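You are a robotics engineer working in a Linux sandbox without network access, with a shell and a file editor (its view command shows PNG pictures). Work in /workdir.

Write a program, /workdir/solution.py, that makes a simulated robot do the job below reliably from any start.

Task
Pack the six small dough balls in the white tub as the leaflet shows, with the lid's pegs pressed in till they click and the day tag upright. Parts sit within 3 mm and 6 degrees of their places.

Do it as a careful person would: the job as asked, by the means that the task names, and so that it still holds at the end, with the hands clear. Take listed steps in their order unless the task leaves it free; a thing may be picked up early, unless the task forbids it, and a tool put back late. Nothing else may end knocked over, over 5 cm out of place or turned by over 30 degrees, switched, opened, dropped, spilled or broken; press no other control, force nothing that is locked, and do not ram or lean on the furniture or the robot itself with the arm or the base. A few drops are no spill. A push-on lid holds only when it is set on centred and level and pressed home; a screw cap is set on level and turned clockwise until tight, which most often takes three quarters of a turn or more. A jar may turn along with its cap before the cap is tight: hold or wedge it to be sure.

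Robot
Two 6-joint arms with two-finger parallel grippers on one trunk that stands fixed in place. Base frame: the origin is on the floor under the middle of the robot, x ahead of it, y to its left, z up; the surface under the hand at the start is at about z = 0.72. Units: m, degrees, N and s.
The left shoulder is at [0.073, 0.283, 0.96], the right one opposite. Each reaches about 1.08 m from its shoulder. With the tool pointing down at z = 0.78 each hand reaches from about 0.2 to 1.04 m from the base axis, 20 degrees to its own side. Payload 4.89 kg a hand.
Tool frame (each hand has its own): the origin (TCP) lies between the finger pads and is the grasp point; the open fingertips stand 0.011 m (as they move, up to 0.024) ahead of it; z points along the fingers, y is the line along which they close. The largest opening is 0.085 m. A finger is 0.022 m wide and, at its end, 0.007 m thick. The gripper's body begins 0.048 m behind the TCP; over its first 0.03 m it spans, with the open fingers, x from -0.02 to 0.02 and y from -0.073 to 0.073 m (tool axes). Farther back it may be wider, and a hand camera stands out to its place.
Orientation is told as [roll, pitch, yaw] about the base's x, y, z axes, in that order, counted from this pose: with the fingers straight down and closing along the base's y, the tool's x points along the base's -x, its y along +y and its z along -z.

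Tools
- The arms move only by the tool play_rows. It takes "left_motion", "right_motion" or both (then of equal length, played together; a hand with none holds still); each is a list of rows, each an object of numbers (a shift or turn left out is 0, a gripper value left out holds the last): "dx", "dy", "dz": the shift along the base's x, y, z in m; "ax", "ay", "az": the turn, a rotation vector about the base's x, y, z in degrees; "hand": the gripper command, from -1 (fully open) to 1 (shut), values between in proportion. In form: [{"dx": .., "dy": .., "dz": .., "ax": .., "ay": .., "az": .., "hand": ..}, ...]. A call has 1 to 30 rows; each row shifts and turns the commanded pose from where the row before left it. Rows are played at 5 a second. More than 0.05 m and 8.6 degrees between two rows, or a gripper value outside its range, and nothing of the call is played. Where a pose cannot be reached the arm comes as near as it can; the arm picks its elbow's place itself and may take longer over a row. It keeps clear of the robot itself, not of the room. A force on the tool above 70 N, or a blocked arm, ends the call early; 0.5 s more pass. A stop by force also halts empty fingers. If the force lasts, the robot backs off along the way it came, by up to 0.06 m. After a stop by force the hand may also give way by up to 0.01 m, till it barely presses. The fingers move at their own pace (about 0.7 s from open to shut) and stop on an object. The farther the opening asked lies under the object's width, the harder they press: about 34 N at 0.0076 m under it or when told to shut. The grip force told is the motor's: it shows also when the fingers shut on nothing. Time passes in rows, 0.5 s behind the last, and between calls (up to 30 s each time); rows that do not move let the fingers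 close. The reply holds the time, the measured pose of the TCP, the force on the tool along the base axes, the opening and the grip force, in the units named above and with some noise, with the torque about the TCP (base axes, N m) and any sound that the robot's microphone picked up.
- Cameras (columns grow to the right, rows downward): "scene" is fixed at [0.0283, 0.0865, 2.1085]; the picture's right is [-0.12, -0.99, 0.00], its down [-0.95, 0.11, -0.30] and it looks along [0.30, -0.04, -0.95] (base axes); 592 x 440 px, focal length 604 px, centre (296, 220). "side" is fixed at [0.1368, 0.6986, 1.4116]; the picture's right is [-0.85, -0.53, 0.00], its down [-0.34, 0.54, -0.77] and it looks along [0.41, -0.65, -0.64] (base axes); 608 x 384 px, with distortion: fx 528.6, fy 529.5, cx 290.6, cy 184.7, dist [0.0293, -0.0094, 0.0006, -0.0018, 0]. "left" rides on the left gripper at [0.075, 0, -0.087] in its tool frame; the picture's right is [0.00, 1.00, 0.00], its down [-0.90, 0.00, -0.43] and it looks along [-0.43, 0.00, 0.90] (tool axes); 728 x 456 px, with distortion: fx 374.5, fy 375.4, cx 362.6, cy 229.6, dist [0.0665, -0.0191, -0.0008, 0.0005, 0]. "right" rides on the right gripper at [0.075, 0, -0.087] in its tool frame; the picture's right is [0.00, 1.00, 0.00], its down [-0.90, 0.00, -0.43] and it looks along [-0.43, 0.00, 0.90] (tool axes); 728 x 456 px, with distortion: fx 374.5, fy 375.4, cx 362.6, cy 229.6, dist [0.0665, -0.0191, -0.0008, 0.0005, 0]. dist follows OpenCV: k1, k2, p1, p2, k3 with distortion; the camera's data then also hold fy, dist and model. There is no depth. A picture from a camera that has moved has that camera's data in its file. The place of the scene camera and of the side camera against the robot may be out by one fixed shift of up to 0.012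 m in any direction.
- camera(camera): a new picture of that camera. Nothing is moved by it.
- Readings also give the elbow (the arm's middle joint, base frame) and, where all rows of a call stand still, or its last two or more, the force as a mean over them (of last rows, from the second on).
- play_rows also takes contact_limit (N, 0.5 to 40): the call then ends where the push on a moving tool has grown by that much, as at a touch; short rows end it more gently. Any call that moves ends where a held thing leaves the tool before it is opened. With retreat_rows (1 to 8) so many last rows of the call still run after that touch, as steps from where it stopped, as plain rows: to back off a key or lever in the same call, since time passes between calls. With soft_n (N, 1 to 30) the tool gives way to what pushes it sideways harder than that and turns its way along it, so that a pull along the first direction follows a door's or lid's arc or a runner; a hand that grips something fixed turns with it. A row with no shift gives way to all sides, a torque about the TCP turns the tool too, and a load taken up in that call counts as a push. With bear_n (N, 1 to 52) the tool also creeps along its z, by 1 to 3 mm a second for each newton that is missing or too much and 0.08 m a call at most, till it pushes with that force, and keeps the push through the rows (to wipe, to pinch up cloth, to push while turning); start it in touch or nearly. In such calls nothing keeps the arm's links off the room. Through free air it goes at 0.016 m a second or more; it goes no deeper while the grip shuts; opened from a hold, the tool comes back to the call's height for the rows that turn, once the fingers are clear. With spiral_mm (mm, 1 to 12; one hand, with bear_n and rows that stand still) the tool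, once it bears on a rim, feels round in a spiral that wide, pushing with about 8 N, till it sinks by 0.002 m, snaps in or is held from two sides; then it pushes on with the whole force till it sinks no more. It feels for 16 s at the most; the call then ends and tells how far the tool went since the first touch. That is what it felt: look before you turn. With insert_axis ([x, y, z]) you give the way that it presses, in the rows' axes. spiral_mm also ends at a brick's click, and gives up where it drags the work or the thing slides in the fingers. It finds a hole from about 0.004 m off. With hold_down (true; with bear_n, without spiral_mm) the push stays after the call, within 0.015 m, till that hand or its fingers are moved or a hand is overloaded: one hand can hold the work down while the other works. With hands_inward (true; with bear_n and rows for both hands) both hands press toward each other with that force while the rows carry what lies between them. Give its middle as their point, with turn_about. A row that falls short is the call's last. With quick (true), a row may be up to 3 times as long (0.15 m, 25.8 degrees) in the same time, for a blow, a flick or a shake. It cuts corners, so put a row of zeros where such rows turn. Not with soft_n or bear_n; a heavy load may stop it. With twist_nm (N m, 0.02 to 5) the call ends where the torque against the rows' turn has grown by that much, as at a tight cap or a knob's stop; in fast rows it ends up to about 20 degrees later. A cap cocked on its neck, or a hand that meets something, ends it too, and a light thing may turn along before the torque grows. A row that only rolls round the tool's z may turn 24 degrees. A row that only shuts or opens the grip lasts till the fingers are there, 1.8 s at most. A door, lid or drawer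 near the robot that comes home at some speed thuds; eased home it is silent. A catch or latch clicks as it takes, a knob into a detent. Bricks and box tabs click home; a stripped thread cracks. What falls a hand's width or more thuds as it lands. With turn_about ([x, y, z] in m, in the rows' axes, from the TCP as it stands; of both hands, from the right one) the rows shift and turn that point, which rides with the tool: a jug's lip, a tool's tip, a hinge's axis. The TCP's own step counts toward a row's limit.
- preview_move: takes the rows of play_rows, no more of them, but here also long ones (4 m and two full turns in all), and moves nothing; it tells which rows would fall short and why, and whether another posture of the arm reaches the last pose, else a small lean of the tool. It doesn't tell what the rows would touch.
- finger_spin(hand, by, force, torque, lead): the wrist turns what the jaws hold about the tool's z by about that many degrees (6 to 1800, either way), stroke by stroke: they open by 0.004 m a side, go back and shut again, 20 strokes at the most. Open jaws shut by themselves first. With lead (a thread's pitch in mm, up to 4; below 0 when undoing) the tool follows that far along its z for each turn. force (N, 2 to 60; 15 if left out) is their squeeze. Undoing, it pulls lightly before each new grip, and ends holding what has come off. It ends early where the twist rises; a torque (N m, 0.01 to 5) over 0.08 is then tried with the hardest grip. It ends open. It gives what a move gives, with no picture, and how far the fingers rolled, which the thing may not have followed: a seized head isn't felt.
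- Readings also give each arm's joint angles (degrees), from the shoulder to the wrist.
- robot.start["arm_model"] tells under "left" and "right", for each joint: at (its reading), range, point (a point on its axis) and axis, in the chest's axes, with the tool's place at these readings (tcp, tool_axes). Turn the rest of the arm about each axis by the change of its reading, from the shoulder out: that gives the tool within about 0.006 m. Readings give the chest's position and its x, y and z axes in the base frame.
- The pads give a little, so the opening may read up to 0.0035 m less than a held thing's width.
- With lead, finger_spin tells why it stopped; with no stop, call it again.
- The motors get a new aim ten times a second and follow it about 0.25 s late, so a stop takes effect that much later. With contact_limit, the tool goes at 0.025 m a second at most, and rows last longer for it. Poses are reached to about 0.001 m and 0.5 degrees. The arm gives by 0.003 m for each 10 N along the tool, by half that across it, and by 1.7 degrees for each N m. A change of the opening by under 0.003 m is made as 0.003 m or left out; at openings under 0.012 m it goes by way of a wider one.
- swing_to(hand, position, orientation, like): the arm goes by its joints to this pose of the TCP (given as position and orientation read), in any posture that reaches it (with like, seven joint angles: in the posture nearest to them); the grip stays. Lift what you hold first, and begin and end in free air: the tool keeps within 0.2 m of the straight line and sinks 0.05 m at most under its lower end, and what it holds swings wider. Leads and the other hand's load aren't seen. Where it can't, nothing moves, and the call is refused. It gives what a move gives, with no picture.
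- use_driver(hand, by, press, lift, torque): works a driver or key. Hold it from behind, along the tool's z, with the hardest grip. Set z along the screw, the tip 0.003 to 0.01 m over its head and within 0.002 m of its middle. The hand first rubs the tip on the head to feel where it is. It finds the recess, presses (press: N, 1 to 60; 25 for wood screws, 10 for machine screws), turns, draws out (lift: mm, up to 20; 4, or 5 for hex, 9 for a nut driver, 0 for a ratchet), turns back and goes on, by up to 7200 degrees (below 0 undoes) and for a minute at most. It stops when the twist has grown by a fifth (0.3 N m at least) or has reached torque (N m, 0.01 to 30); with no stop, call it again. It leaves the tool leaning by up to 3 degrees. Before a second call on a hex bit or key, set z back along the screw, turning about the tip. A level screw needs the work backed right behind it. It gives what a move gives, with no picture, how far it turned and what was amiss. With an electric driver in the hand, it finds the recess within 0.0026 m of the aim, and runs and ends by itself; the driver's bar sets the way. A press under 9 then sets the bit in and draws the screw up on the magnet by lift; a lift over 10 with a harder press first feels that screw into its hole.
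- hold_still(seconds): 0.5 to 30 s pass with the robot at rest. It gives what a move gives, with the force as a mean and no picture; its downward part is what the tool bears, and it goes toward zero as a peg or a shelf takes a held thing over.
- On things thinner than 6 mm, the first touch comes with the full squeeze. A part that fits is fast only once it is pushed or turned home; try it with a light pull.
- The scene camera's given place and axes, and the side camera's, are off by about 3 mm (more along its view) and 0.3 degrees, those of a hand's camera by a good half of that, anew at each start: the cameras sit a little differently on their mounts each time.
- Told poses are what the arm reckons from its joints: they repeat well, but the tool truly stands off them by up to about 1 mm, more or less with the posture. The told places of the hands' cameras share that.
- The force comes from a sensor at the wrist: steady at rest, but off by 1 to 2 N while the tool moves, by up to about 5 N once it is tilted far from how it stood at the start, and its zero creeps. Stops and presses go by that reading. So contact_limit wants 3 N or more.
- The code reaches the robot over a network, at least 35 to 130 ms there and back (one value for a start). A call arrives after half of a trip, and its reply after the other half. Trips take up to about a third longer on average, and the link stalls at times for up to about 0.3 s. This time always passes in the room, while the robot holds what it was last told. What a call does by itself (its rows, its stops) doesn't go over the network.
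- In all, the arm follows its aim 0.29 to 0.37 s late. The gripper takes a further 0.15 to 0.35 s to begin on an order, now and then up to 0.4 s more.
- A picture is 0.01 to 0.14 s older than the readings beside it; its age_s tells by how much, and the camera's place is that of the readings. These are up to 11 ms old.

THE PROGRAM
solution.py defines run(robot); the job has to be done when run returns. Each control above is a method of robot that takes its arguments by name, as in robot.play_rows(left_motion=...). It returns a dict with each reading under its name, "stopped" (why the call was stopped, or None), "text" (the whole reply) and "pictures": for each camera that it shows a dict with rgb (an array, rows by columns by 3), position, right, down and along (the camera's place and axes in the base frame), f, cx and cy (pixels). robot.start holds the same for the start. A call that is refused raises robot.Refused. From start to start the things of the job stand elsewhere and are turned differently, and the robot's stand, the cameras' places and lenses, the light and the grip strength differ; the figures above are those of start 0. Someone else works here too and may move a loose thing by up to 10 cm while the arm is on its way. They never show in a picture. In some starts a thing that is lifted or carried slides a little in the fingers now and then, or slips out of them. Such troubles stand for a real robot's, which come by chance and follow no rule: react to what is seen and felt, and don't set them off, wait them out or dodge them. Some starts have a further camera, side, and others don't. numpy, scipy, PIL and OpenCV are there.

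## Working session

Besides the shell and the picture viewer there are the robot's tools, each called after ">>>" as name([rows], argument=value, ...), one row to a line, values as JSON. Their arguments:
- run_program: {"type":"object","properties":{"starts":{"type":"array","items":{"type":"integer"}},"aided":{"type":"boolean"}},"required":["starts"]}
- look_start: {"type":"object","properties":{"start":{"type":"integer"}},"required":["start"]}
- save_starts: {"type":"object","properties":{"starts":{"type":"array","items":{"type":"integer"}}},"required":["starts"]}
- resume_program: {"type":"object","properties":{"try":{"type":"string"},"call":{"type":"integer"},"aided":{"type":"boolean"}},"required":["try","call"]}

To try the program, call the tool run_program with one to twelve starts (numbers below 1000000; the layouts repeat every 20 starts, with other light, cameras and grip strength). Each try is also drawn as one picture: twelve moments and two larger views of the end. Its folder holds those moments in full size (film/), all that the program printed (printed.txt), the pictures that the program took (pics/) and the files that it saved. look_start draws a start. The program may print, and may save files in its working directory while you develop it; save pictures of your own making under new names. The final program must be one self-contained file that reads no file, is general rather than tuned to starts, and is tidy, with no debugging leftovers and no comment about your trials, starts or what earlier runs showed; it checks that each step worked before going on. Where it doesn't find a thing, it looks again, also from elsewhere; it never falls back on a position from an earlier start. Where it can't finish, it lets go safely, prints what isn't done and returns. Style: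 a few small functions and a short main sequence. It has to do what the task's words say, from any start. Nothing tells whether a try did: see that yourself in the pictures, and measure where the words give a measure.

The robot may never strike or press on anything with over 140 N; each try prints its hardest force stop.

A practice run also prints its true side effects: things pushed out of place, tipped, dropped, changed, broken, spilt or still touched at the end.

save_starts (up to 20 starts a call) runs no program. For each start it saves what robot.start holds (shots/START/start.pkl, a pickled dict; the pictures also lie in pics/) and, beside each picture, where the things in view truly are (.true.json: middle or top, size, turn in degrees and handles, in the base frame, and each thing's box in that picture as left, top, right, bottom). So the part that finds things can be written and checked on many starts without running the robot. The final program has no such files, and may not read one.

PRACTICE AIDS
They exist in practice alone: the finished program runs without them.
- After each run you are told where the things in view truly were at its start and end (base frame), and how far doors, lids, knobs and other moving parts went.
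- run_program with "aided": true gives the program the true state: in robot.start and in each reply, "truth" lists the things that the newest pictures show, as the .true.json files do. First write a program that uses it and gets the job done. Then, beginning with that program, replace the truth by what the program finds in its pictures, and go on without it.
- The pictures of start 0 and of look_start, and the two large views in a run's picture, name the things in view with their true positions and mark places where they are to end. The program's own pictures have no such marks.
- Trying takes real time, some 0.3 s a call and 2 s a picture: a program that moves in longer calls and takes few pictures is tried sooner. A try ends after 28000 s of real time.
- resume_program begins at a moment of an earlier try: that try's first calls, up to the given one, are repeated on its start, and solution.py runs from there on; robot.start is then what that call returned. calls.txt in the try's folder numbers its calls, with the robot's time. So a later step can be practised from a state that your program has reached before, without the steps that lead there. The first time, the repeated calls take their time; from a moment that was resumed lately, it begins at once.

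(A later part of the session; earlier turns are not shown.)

View /workdir/pics/m0.png

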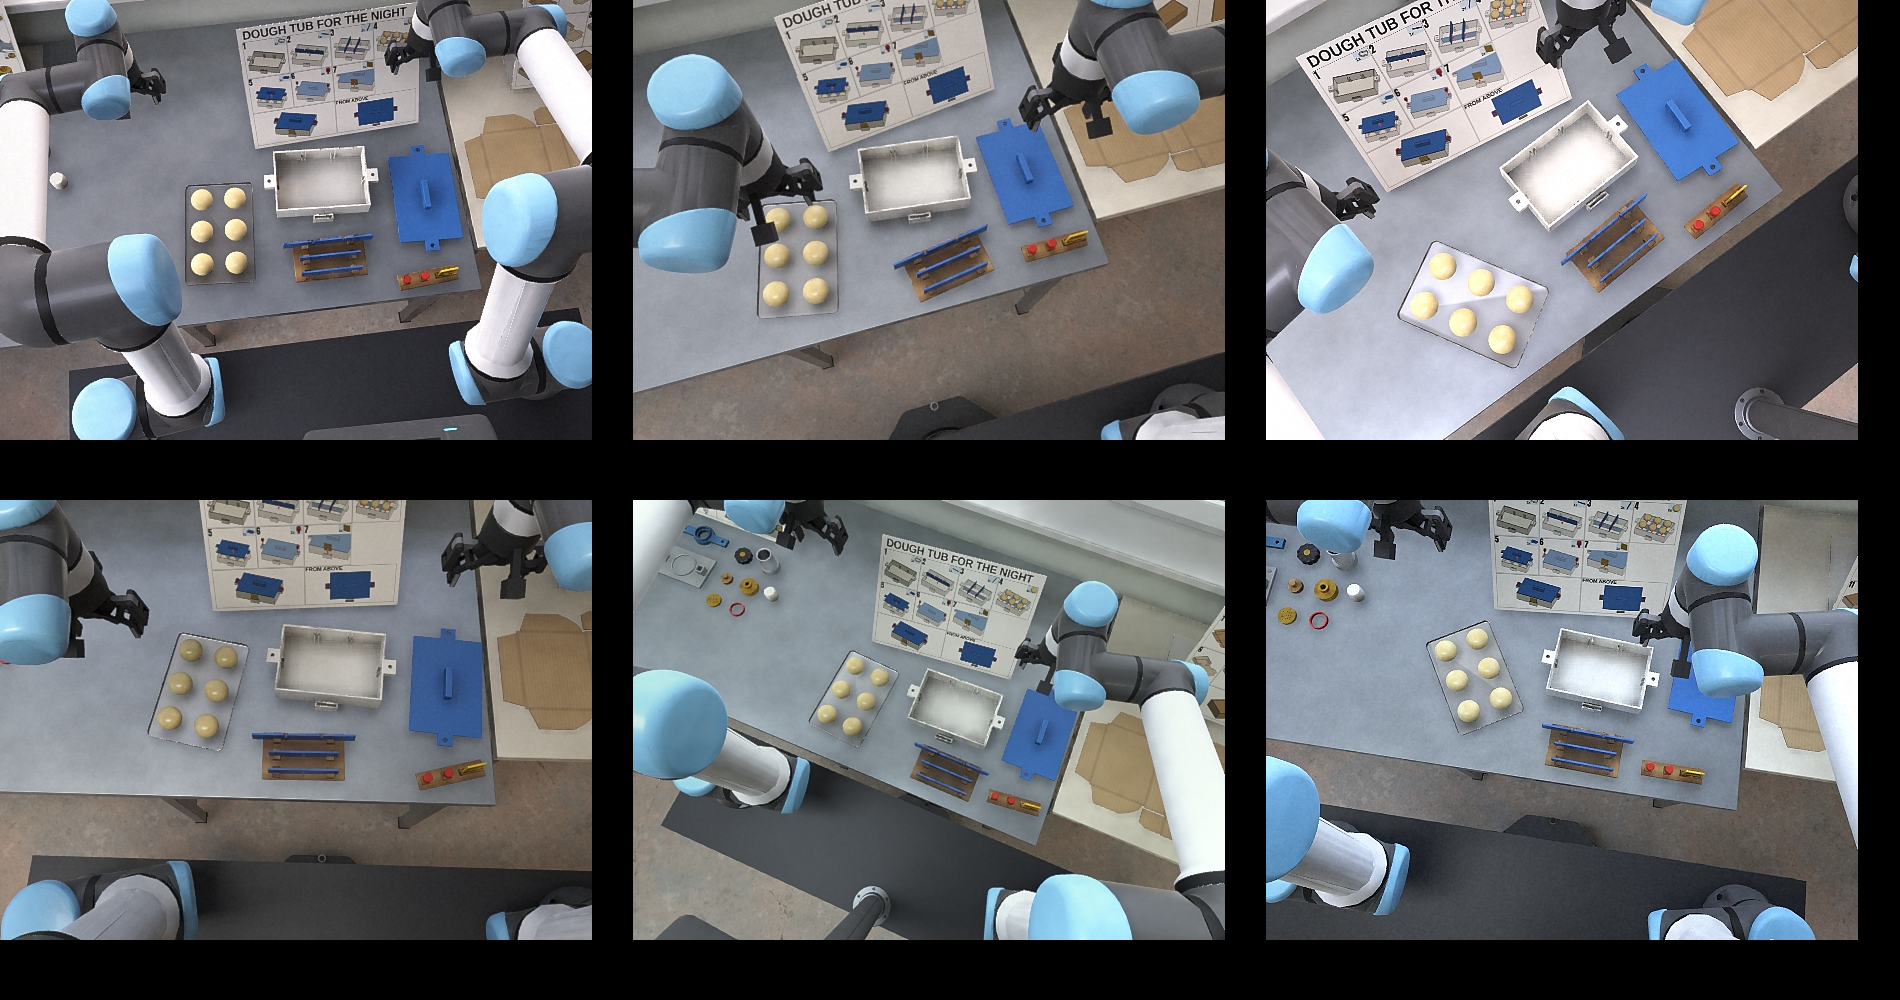

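View /workdir/pics/m6.png

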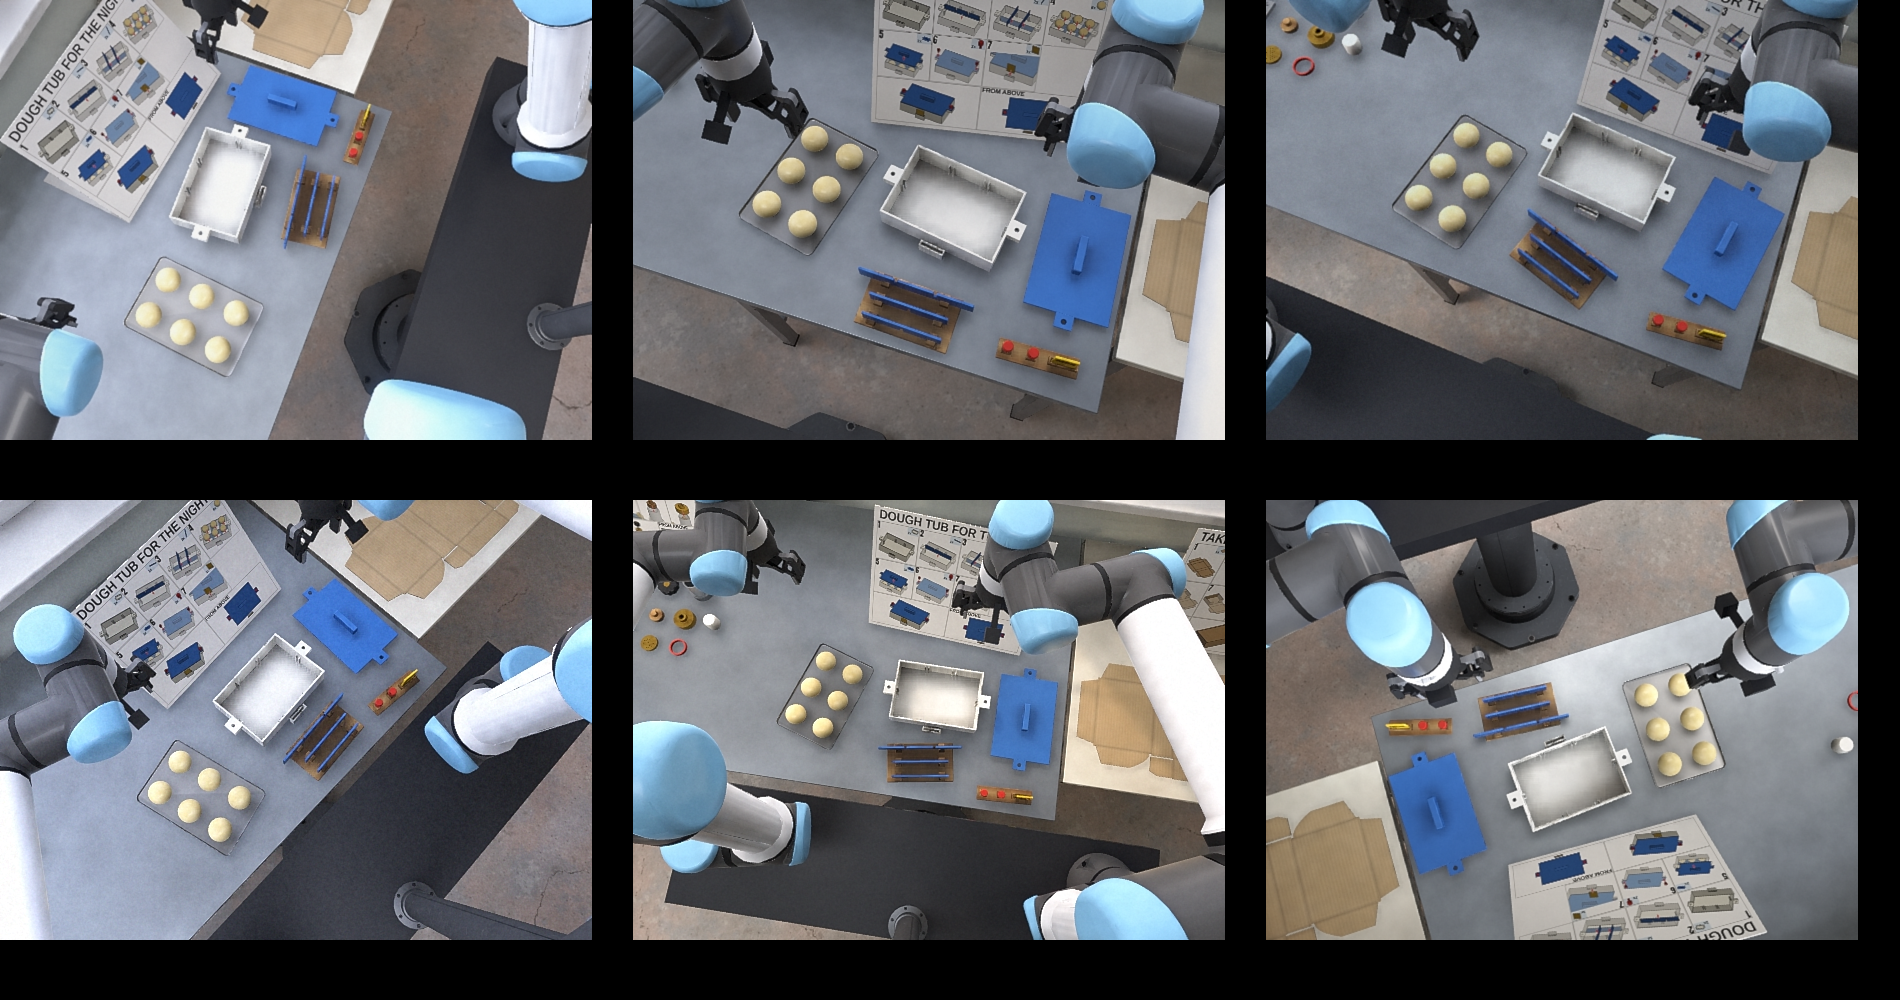

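View /workdir/pics/m12.png

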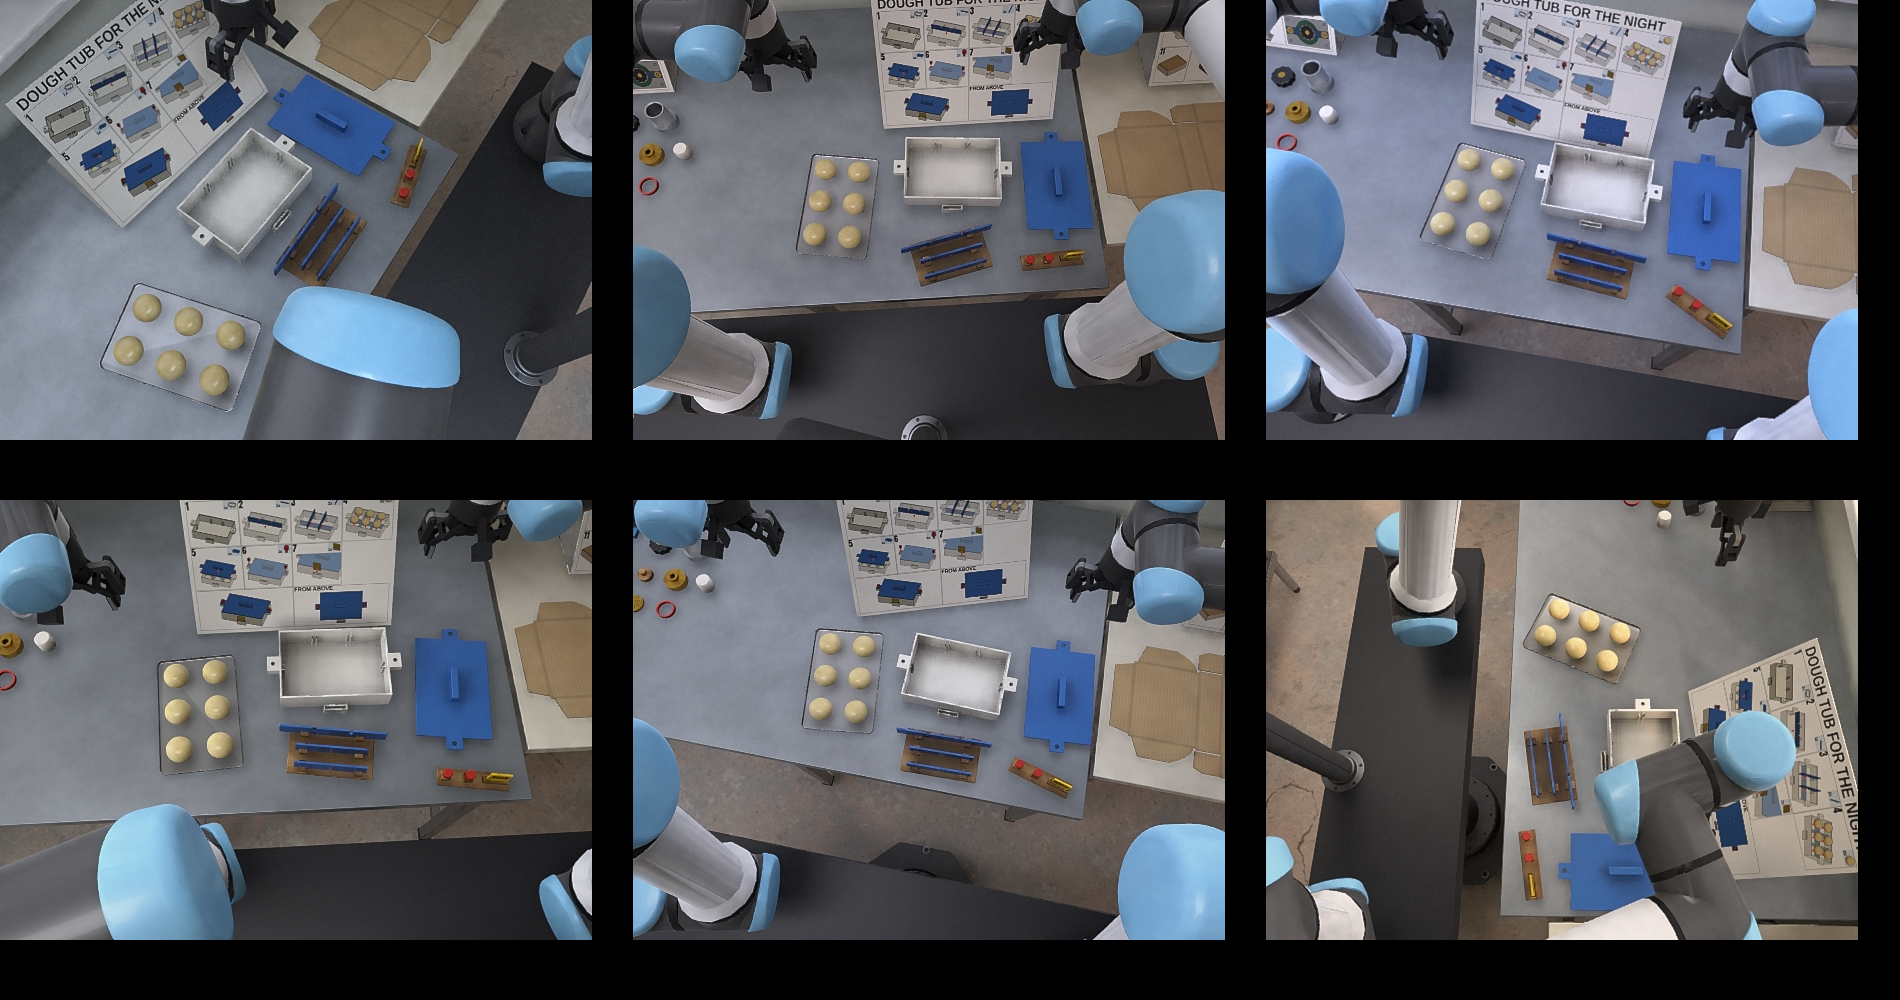

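```bash
cd /workdir; cat > show2.py <<'E'
import json,pickle,glob
for s in range(20):
    d=pickle.load(open(f'shots/{s}/start.pkl','rb'))
    th={}
    for f in glob.glob(f'shots/{s}/pics/*.true.json'):
        for t in json.load(open(f))['things']:
            th[(t['name'],tuple(t['centre']))]=t
    o=f'{s} {len(d["pictures"])} '
    for n in ['white dough tub','blue tub lid','long divider','yellow day tag','leaflet']:
        for k,t in th.items():
            if k[0]==n:o+=f"{n.split()[-1]} {t['centre'][0]:.2f},{t['centre'][1]:.2f},{t['yaw']:.0f} | "
    b=[k[1] for k in th if 'ball' in k[0]]
    import numpy as np
    o+=f"balls {len(b)} {np.mean(b,0).round(2)} z{th[[k for k in th if 'tub' in k[0]][0]]['foot_top_z'][0]}"
    print(o, {k[0] for k in th}-{'white dough tub','blue tub lid','long divider','yellow day tag','leaflet','small dough ball','short divider','red locking peg','oiled steel tray','peg holder','divider rack'})
E
python show2.py
```

```text
0 4 tub 0.53,-0.04,-93 | lid 0.48,-0.29,-2 | divider 0.39,-0.04,-91 | tag 0.29,-0.30,-86 | leaflet 0.78,-0.09,-87 | balls 6 [0.45 0.22 0.74] z0.72 {'brown takeaway box lid flap'}
1 4 tub 0.67,-0.08,-96 | lid 0.64,-0.32,1 | divider 0.51,-0.09,-81 | tag 0.46,-0.37,-89 | balls 6 [0.58 0.2  0.74] z0.72 set()
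2 4 tub 0.47,-0.00,-86 | lid 0.43,-0.25,-3 | divider 0.33,0.01,-86 | tag 0.24,-0.23,-87 | leaflet 0.73,0.10,-97 | balls 6 [0.36 0.3  0.74] z0.72 set()
3 4 tub 0.57,0.01,-95 | lid 0.54,-0.24,-5 | divider 0.42,0.06,-89 | tag 0.36,-0.28,-76 | balls 6 [0.52 0.29 0.74] z0.72 {'brown takeaway box lid flap'}
4 4 tub 0.44,0.00,-89 | lid 0.48,-0.24,0 | divider 0.31,-0.04,-90 | tag 0.28,-0.28,-84 | leaflet 0.69,0.11,-84 | balls 6 [0.38 0.28 0.74] z0.72 {'brown takeaway box lid flap'}
5 4 tub 0.55,-0.07,-94 | lid 0.60,-0.33,-5 | divider 0.41,-0.07,-92 | tag 0.35,-0.32,-90 | balls 6 [0.51 0.22 0.74] z0.72 set()
6 4 tub 0.62,-0.05,-86 | lid 0.59,-0.29,2 | divider 0.47,-0.08,-81 | tag 0.39,-0.33,-88 | leaflet 0.89,-0.12,-94 | balls 6 [0.57 0.23 0.74] z0.72 {'brown takeaway box lid flap'}
7 4 tub 0.61,-0.14,-99 | lid 0.59,-0.39,0 | divider 0.45,-0.13,-92 | tag 0.40,-0.40,-88 | balls 6 [0.59 0.13 0.74] z0.72 set()
8 4 tub 0.58,-0.07,-95 | lid 0.54,-0.32,-10 | divider 0.43,-0.06,-107 | tag 0.36,-0.35,-84 | leaflet 0.83,-0.17,-91 | balls 6 [0.48 0.2  0.74] z0.72 set()
9 4 tub 0.45,-0.13,-86 | lid 0.45,-0.39,-2 | divider 0.32,-0.13,-86 | tag 0.24,-0.38,-96 | leaflet 0.73,-0.13,-85 | balls 6 [0.39 0.15 0.74] z0.72 set()
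10 4 tub 0.45,0.01,-90 | lid 0.44,-0.22,0 | divider 0.32,0.04,-81 | tag 0.24,-0.24,-87 | leaflet 0.74,0.01,-94 | balls 6 [0.42 0.31 0.74] z0.72 set()
11 4 tub 0.75,-0.05,-87 | lid 0.74,-0.34,2 | divider 0.62,-0.11,-95 | tag 0.54,-0.37,-106 | balls 6 [0.72 0.21 0.74] z0.72 set()
12 4 tub 0.48,-0.00,-94 | lid 0.45,-0.24,0 | divider 0.35,-0.01,-91 | tag 0.26,-0.27,-77 | leaflet 0.74,-0.04,-97 | balls 6 [0.42 0.29 0.74] z0.72 {'rice dough plug'}
13 4 tub 0.47,-0.10,-94 | lid 0.44,-0.34,-2 | divider 0.32,-0.07,-77 | tag 0.26,-0.35,-87 | leaflet 0.73,-0.15,-90 | balls 6 [0.42 0.17 0.74] z0.72 set()
14 4 tub 0.53,0.00,-92 | lid 0.54,-0.24,1 | divider 0.40,-0.01,-95 | tag 0.29,-0.28,-119 | balls 6 [0.48 0.27 0.74] z0.72 {'brown takeaway box lid flap'}
15 4 tub 0.52,0.04,-91 | lid 0.48,-0.20,-6 | divider 0.39,0.05,-98 | tag 0.28,-0.26,-98 | leaflet 0.75,0.12,-90 | balls 6 [0.45 0.32 0.74] z0.72 {'brown takeaway box lid flap'}
16 4 tub 0.59,0.00,-92 | lid 0.61,-0.24,4 | divider 0.46,0.00,-89 | tag 0.40,-0.27,-106 | balls 6 [0.55 0.26 0.74] z0.72 {'brown takeaway box lid flap'}
17 4 tub 0.53,0.04,-89 | lid 0.49,-0.19,0 | divider 0.37,0.04,-82 | tag 0.31,-0.22,-81 | leaflet 0.79,0.01,-85 | balls 6 [0.41 0.35 0.74] z0.72 {'rice dough plug'}
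18 4 tub 0.67,-0.09,-90 | lid 0.67,-0.34,5 | divider 0.52,-0.13,-95 | tag 0.45,-0.36,-90 | balls 6 [0.62 0.2  0.74] z0.72 set()
19 4 tub 0.64,0.06,-93 | lid 0.59,-0.18,2 | divider 0.47,0.03,-75 | tag 0.41,-0.22,-95 | balls 6 [0.52 0.31 0.74] z0.72 set()
```

```bash
cd /workdir; mkdir -p dev; cat > dev/base.py <<'E'
import numpy as np, cv2, pickle
from scipy.spatial.transform import Rotation as Rot
R0=np.diag([-1.,1.,-1.])
def rpy(o): return Rot.from_euler('xyz',o,degrees=True)
class Arm:
    def __init__(s,robot,side):
        s.r=robot; s.side=side; s.last=robot.start; s.hand=None
    @property
    def pos(s): return np.array(s.last[s.side+'_position'])
    @property
    def rot(s): return rpy(s.last[s.side+'_orientation'])
    def play(s,rows,**k):
        s.last=s.r.play_rows(**{s.side+'_motion':rows},**k); return s.last
    def go(s,p=None,o=None,hand=None,step=0.04,still=0,**k):
        d=np.zeros(3) if p is None else np.array(p)-s.pos
        a=np.zeros(3) if o is None else (rpy(o)*s.rot.inv()).as_rotvec(degrees=True)
        n=max(1,int(np.ceil(max(np.linalg.norm(d)/step,np.linalg.norm(a)/8))))
        row=dict(zip(['dx','dy','dz','ax','ay','az'],[float(v) for v in np.r_[d,a]/n]))
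        if hand is not None: row['hand']=hand
        rows=[row]*n+[{}]*still
        while rows:
            s.play(rows[:30],**k); rows=rows[30:]
            if s.last['stopped']: break
        return s.last
    def st(s,t=''):
        l=s.last; n=s.side
        print(t,l['clock'],l[n+'_position'],l[n+'_orientation'],'F',l[n+'_force'],'M',l[n+'_moment'],'gap',l[n+'_finger_gap'],l[n+'_grip_force'],l['stopped'])
    def shot(s,name,cam=None):
        cam=cam or s.side
        r=s.r.camera(camera=cam); p=r['pictures'][cam]
        pickle.dump(r,open(name+'.pkl','wb'))
        cv2.imwrite(name+'.png',p['rgb'][:,:,::-1]); return p
E
cat dev/base.py > solution.py; cat >> solution.py <<'E'
def run(robot):
    R=Arm(robot,'right'); L=Arm(robot,'left')
    print(robot.start.get('truth'))
    r=R.go([0.55,-0.257,1.0]); print(r['text']); print(r.keys(), r['pictures'].keys())
    R.go([0.62,-0.19,0.96],[0,-35,0]); R.st(); R.shot('leaf1')
    R.go([0.62,0.0,0.96],[0,-35,0]); R.st(); R.shot('leaf2')
    R.go([0.62,0.0,0.88],[0,-35,0]); R.st(); R.shot('leaf3')
    R.go([0.62,-0.19,0.88],[0,-35,0]); R.st(); R.shot('leaf4')
    R.go([0.53,-0.037,0.88],[0,0,0]); R.st(); R.shot('tub1')
    R.go([0.53,-0.037,0.84],[0,25,0]); R.st(); R.shot('tub2')
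    R.go([0.44,-0.037,0.82],[0,0,0]); R.st(); R.shot('tub3')
    R.go([0.36,-0.037,0.84],[0,0,0]); R.st(); R.shot('div1')
    R.go([0.30,-0.037,0.80],[0,-20,0]); R.st(); R.shot('div2')
    R.go([0.28,-0.25,0.82],[0,0,0]); R.st(); R.shot('peg1')
    R.go([0.46,-0.28,0.88],[0,0,0]); R.st(); R.shot('lid1')
    R.go([0.46,-0.28,0.88],[0,0,90]); R.st(); R.shot('lid2')
    print(R.last['text'])
E
```

```text
(no output)
```

>>> run_program(starts=[0], aided=true)

```text
start 0: the program ran to its end; ended at 22 s after 25 calls; force stops 0; side effects: none; picture: runs/002_start0/film.png
truly, at the start (base frame, m): white dough tub middle [0.534, -0.037, 0.746], turned -93.0 degrees; long divider middle [0.393, -0.035, 0.743], turned -91.0 degrees; short divider middle [0.357, -0.034, 0.743], turned -91.0 degrees; short divider middle [0.321, -0.034, 0.743], turned -91.0 degrees; small dough ball middle [0.374, 0.264, 0.741], turned 86.0 degrees; small dough ball middle [0.369, 0.184, 0.741], turned 136.0 degrees; small dough ball middle [0.454, 0.258, 0.741], turned -174.0 degrees; small dough ball middle [0.449, 0.178, 0.741], turned -124.0 degrees; small dough ball middle [0.534, 0.253, 0.741], turned -74.0 degrees; small dough ball middle [0.528, 0.173, 0.741], turned -24.0 degrees; blue tub lid middle [0.48, -0.286, 0.736], turned -2.0 degrees; yellow day tag middle [0.286, -0.299, 0.748], turned -86.0 degrees; red locking peg middle [0.279, -0.202, 0.741], turned 94.0 degrees; red locking peg middle [0.282, -0.245, 0.741], turned 94.0 degrees; leaflet middle [0.783, -0.092, 0.841], turned -87.0 degrees; brown takeaway box lid flap middle [0.54, -0.437, 0.721], turned to 0.0 degrees (shut 90.0, open 0.0)
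truly, at the end (base frame, m): white dough tub middle [0.534, -0.037, 0.746], turned -93.0 degrees; long divider middle [0.393, -0.035, 0.743], turned -91.0 degrees; short divider middle [0.357, -0.034, 0.743], turned -91.0 degrees; short divider middle [0.321, -0.034, 0.743], turned -91.0 degrees; small dough ball middle [0.374, 0.264, 0.741], turned 86.0 degrees; small dough ball middle [0.369, 0.184, 0.741], turned 136.0 degrees; small dough ball middle [0.454, 0.258, 0.741], turned -174.0 degrees; small dough ball middle [0.449, 0.178, 0.741], turned -124.0 degrees; small dough ball middle [0.534, 0.253, 0.741], turned -74.0 degrees; small dough ball middle [0.528, 0.173, 0.741], turned -24.0 degrees; blue tub lid middle [0.48, -0.286, 0.736], turned -2.0 degrees; yellow day tag middle [0.286, -0.299, 0.748], turned -86.0 degrees; red locking peg middle [0.279, -0.202, 0.741], turned 94.0 degrees; red locking peg middle [0.282, -0.245, 0.741], turned 94.0 degrees; peg holder middle [0.283, -0.257, 0.729], turned -86.0 degrees; brown takeaway box lid flap middle [0.54, -0.437, 0.721], turned to 0.0 degrees (shut 90.0, open 0.0)
truly, parts that move: brown takeaway box lid flap turns from 90 (shut) to 0 (open) degrees: 0 at the start, 0 to 0 on the way, 0 at the end
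topped', 'text', 'clock', 'left_position', 'left_orientation', 'left_force', 'left_moment', 'left_finger_gap', 'left_grip_force', 'left_joint angles', 'left_elbow', 'right_position', 'right_orientation', 'right_force', 'right_moment', 'right_finger_gap', 'right_grip_force', 'right_joint angles', 'right_elbow', "right joints allow a turn about the tool's z of", 'chest position', 'chest axes', 'truth', 'pictures']) dict_keys([])
 3.1 [0.6204, -0.1893, 0.9607] [-0.1, -34.9, -0.1] F [-1.9, -0.3, 1.0] M [0.04, -0.15, 0.04] gap 0.0853 0.0 None
 4.8 [0.6197, 0.0001, 0.96] [0.1, -34.8, 0.0] F [-1.5, -0.5, 1.2] M [0.07, -0.07, 0.07] gap 0.0853 0.0 None
 6.2 [0.6199, -0.0002, 0.8795] [0.2, -35.3, 0.1] F [-1.7, -0.2, 1.3] M [0.03, -0.08, 0.05] gap 0.0853 0.0 None
 7.9 [0.6205, -0.1902, 0.881] [0.0, -35.0, -0.1] F [-1.7, 0.0, 1.0] M [-0.01, -0.09, 0.02] gap 0.0853 0.1 None
 9.7 [0.529, -0.0366, 0.8806] [-0.5, 0.1, 0.1] F [0.0, -0.1, 0.3] M [0.04, -0.01, 0.01] gap 0.0853 0.1 None
 11.2 [0.53, -0.0376, 0.8391] [0.6, 24.8, -0.1] F [0.4, 0.0, 0.2] M [-0.01, 0.02, 0.02] gap 0.0853 0.1 None
 12.8 [0.441, -0.0368, 0.8199] [-0.2, 0.2, -0.1] F [0.0, 0.0, 0.2] M [0.01, -0.01, 0.01] gap 0.0853 0.0 None
 14.1 [0.3599, -0.037, 0.8395] [-0.2, -0.2, 0.0] F [0.2, 0.3, 0.0] M [-0.03, 0.03, 0.01] gap 0.0853 0.1 None
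 15.4 [0.2996, -0.0373, 0.8009] [0.4, -20.0, 0.1] F [-0.6, 0.4, 0.8] M [-0.05, -0.02, 0.0] gap 0.0853 0.0 None
 17.4 [0.28, -0.2499, 0.8196] [0.1, -0.1, -0.2] F [-0.2, 0.2, -0.1] M [-0.05, -0.03, 0.01] gap 0.0853 0.1 None
 19.2 [0.4604, -0.2802, 0.8798] [-0.1, 0.4, 0.3] F [-0.5, -0.2, -0.2] M [0.02, -0.08, 0.0] gap 0.0853 0.1 None
 22.4 [0.4602, -0.2797, 0.8799] [-0.3, 0.1, 90.1] F [-0.5, 0.0, 0.4] M [0.01, -0.06, 0.0] gap 0.0853 0.1 None
clock: 22.4
left_position: [0.6686, 0.3449, 1.0024]
left_orientation: [0.0, 0.0, 0.0]
left_force: [0.4, -0.3, -0.6]
left_moment: [0.04, 0.04, 0.01]
left_finger_gap: 0.0853
left_grip_force: 0.0
left_joint angles: [-5.6, 17.2, 0.0, 90.9, 108.1, 90.0, -5.6]
left_elbow: [0.1858, 0.4251, 1.3662]
right_position: [0.4602, -0.2797, 0.8799]
right_orientation: [-0.3, 0.1, 90.1]
right_force: [-0.5, 0.0, 0.4]
right_moment: [0.01, -0.06, 0.0]
right_finger_gap: 0.0853
right_grip_force: 0.1
right_joint angles: [1.0, 1.5, 0.0, 130.7, 132.5, 90.1, -89.1]
right_elbow: [0.0709, -0.4129, 1.3851]
right joints allow a turn about the tool's z of: [260.0, -80.0]
chest position: [-0.0, -0.0001, 0.96]
chest axes: [[1.0, 0.0, 0.0], [0.0, 1.0, 0.0], [0.0, 0.0, 1.0]]
```

```bash
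cd /workdir; ls runs/002_start0 runs/002_start0/*/ | head -120; cat > dev/mont.py <<'E'
import sys,cv2,numpy as np
out=sys.argv[1]; cols=int(sys.argv[2]); sc=float(sys.argv[3]); fs=sys.argv[4:]
ims=[]
for f in fs:
    im=cv2.imread(f)
    if im.shape[1]==728: im=im[::-1,::-1]
    im=cv2.resize(np.ascontiguousarray(im),None,fx=sc,fy=sc,interpolation=cv2.INTER_CUBIC if sc>1 else cv2.INTER_AREA)
    cv2.putText(im,f.split('/')[-1],(5,18),0,0.55,(0,255,255),1); ims.append(im)
h=max(i.shape[0] for i in ims); w=max(i.shape[1] for i in ims)
W=np.zeros((h*((len(ims)+cols-1)//cols),w*cols,3),np.uint8)
for k,i in enumerate(ims): W[k//cols*h:k//cols*h+i.shape[0],k%cols*w:k%cols*w+i.shape[1]]=i
cv2.imwrite(out,W)
E
d=runs/002_start0; python dev/mont.py pics/a.png 2 1.3 $d/leaf?.png;  python dev/mont.py pics/b.png 2 1.3 $d/tub?.png $d/div1.png; python dev/mont.py pics/c.png 2 1.3 $d/div2.png $d/peg1.png $d/lid?.png
```

```text
runs/002_start0:
calls.txt
div1.pkl
div1.png
div2.pkl
div2.png
film
film.png
leaf1.pkl
leaf1.png
leaf2.pkl
leaf2.png
leaf3.pkl
leaf3.png
leaf4.pkl
leaf4.png
lid1.pkl
lid1.png
lid2.pkl
lid2.png
peg1.pkl
peg1.png
pics
printed.txt
solution.py
tub1.pkl
tub1.png
tub2.pkl
tub2.png
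tub3.pkl
tub3.png

runs/002_start0/film/:
00_0s.png
01_0s.png
02_6s.png
03_6s.png
04_11s.png
05_11s.png
06_17s.png
07_17s.png
08_22s.png
09_22s.png
10_22s.png
11_22s.png

runs/002_start0/pics/:
000_left.json
000_left.png
000_right.json
000_right.png
000_scene.json
000_scene.png
000_side.json
000_side.png
003_right.json
003_right.png
005_right.json
005_right.png
008_right.json
008_right.png
010_right.json
010_right.png
012_right.json
012_right.png
015_right.json
015_right.png
017_right.json
017_right.png
019_right.json
019_right.png
021_right.json
021_right.png
024_right.json
024_right.png
026_right.json
026_right.png
028_right.json
028_right.png
```

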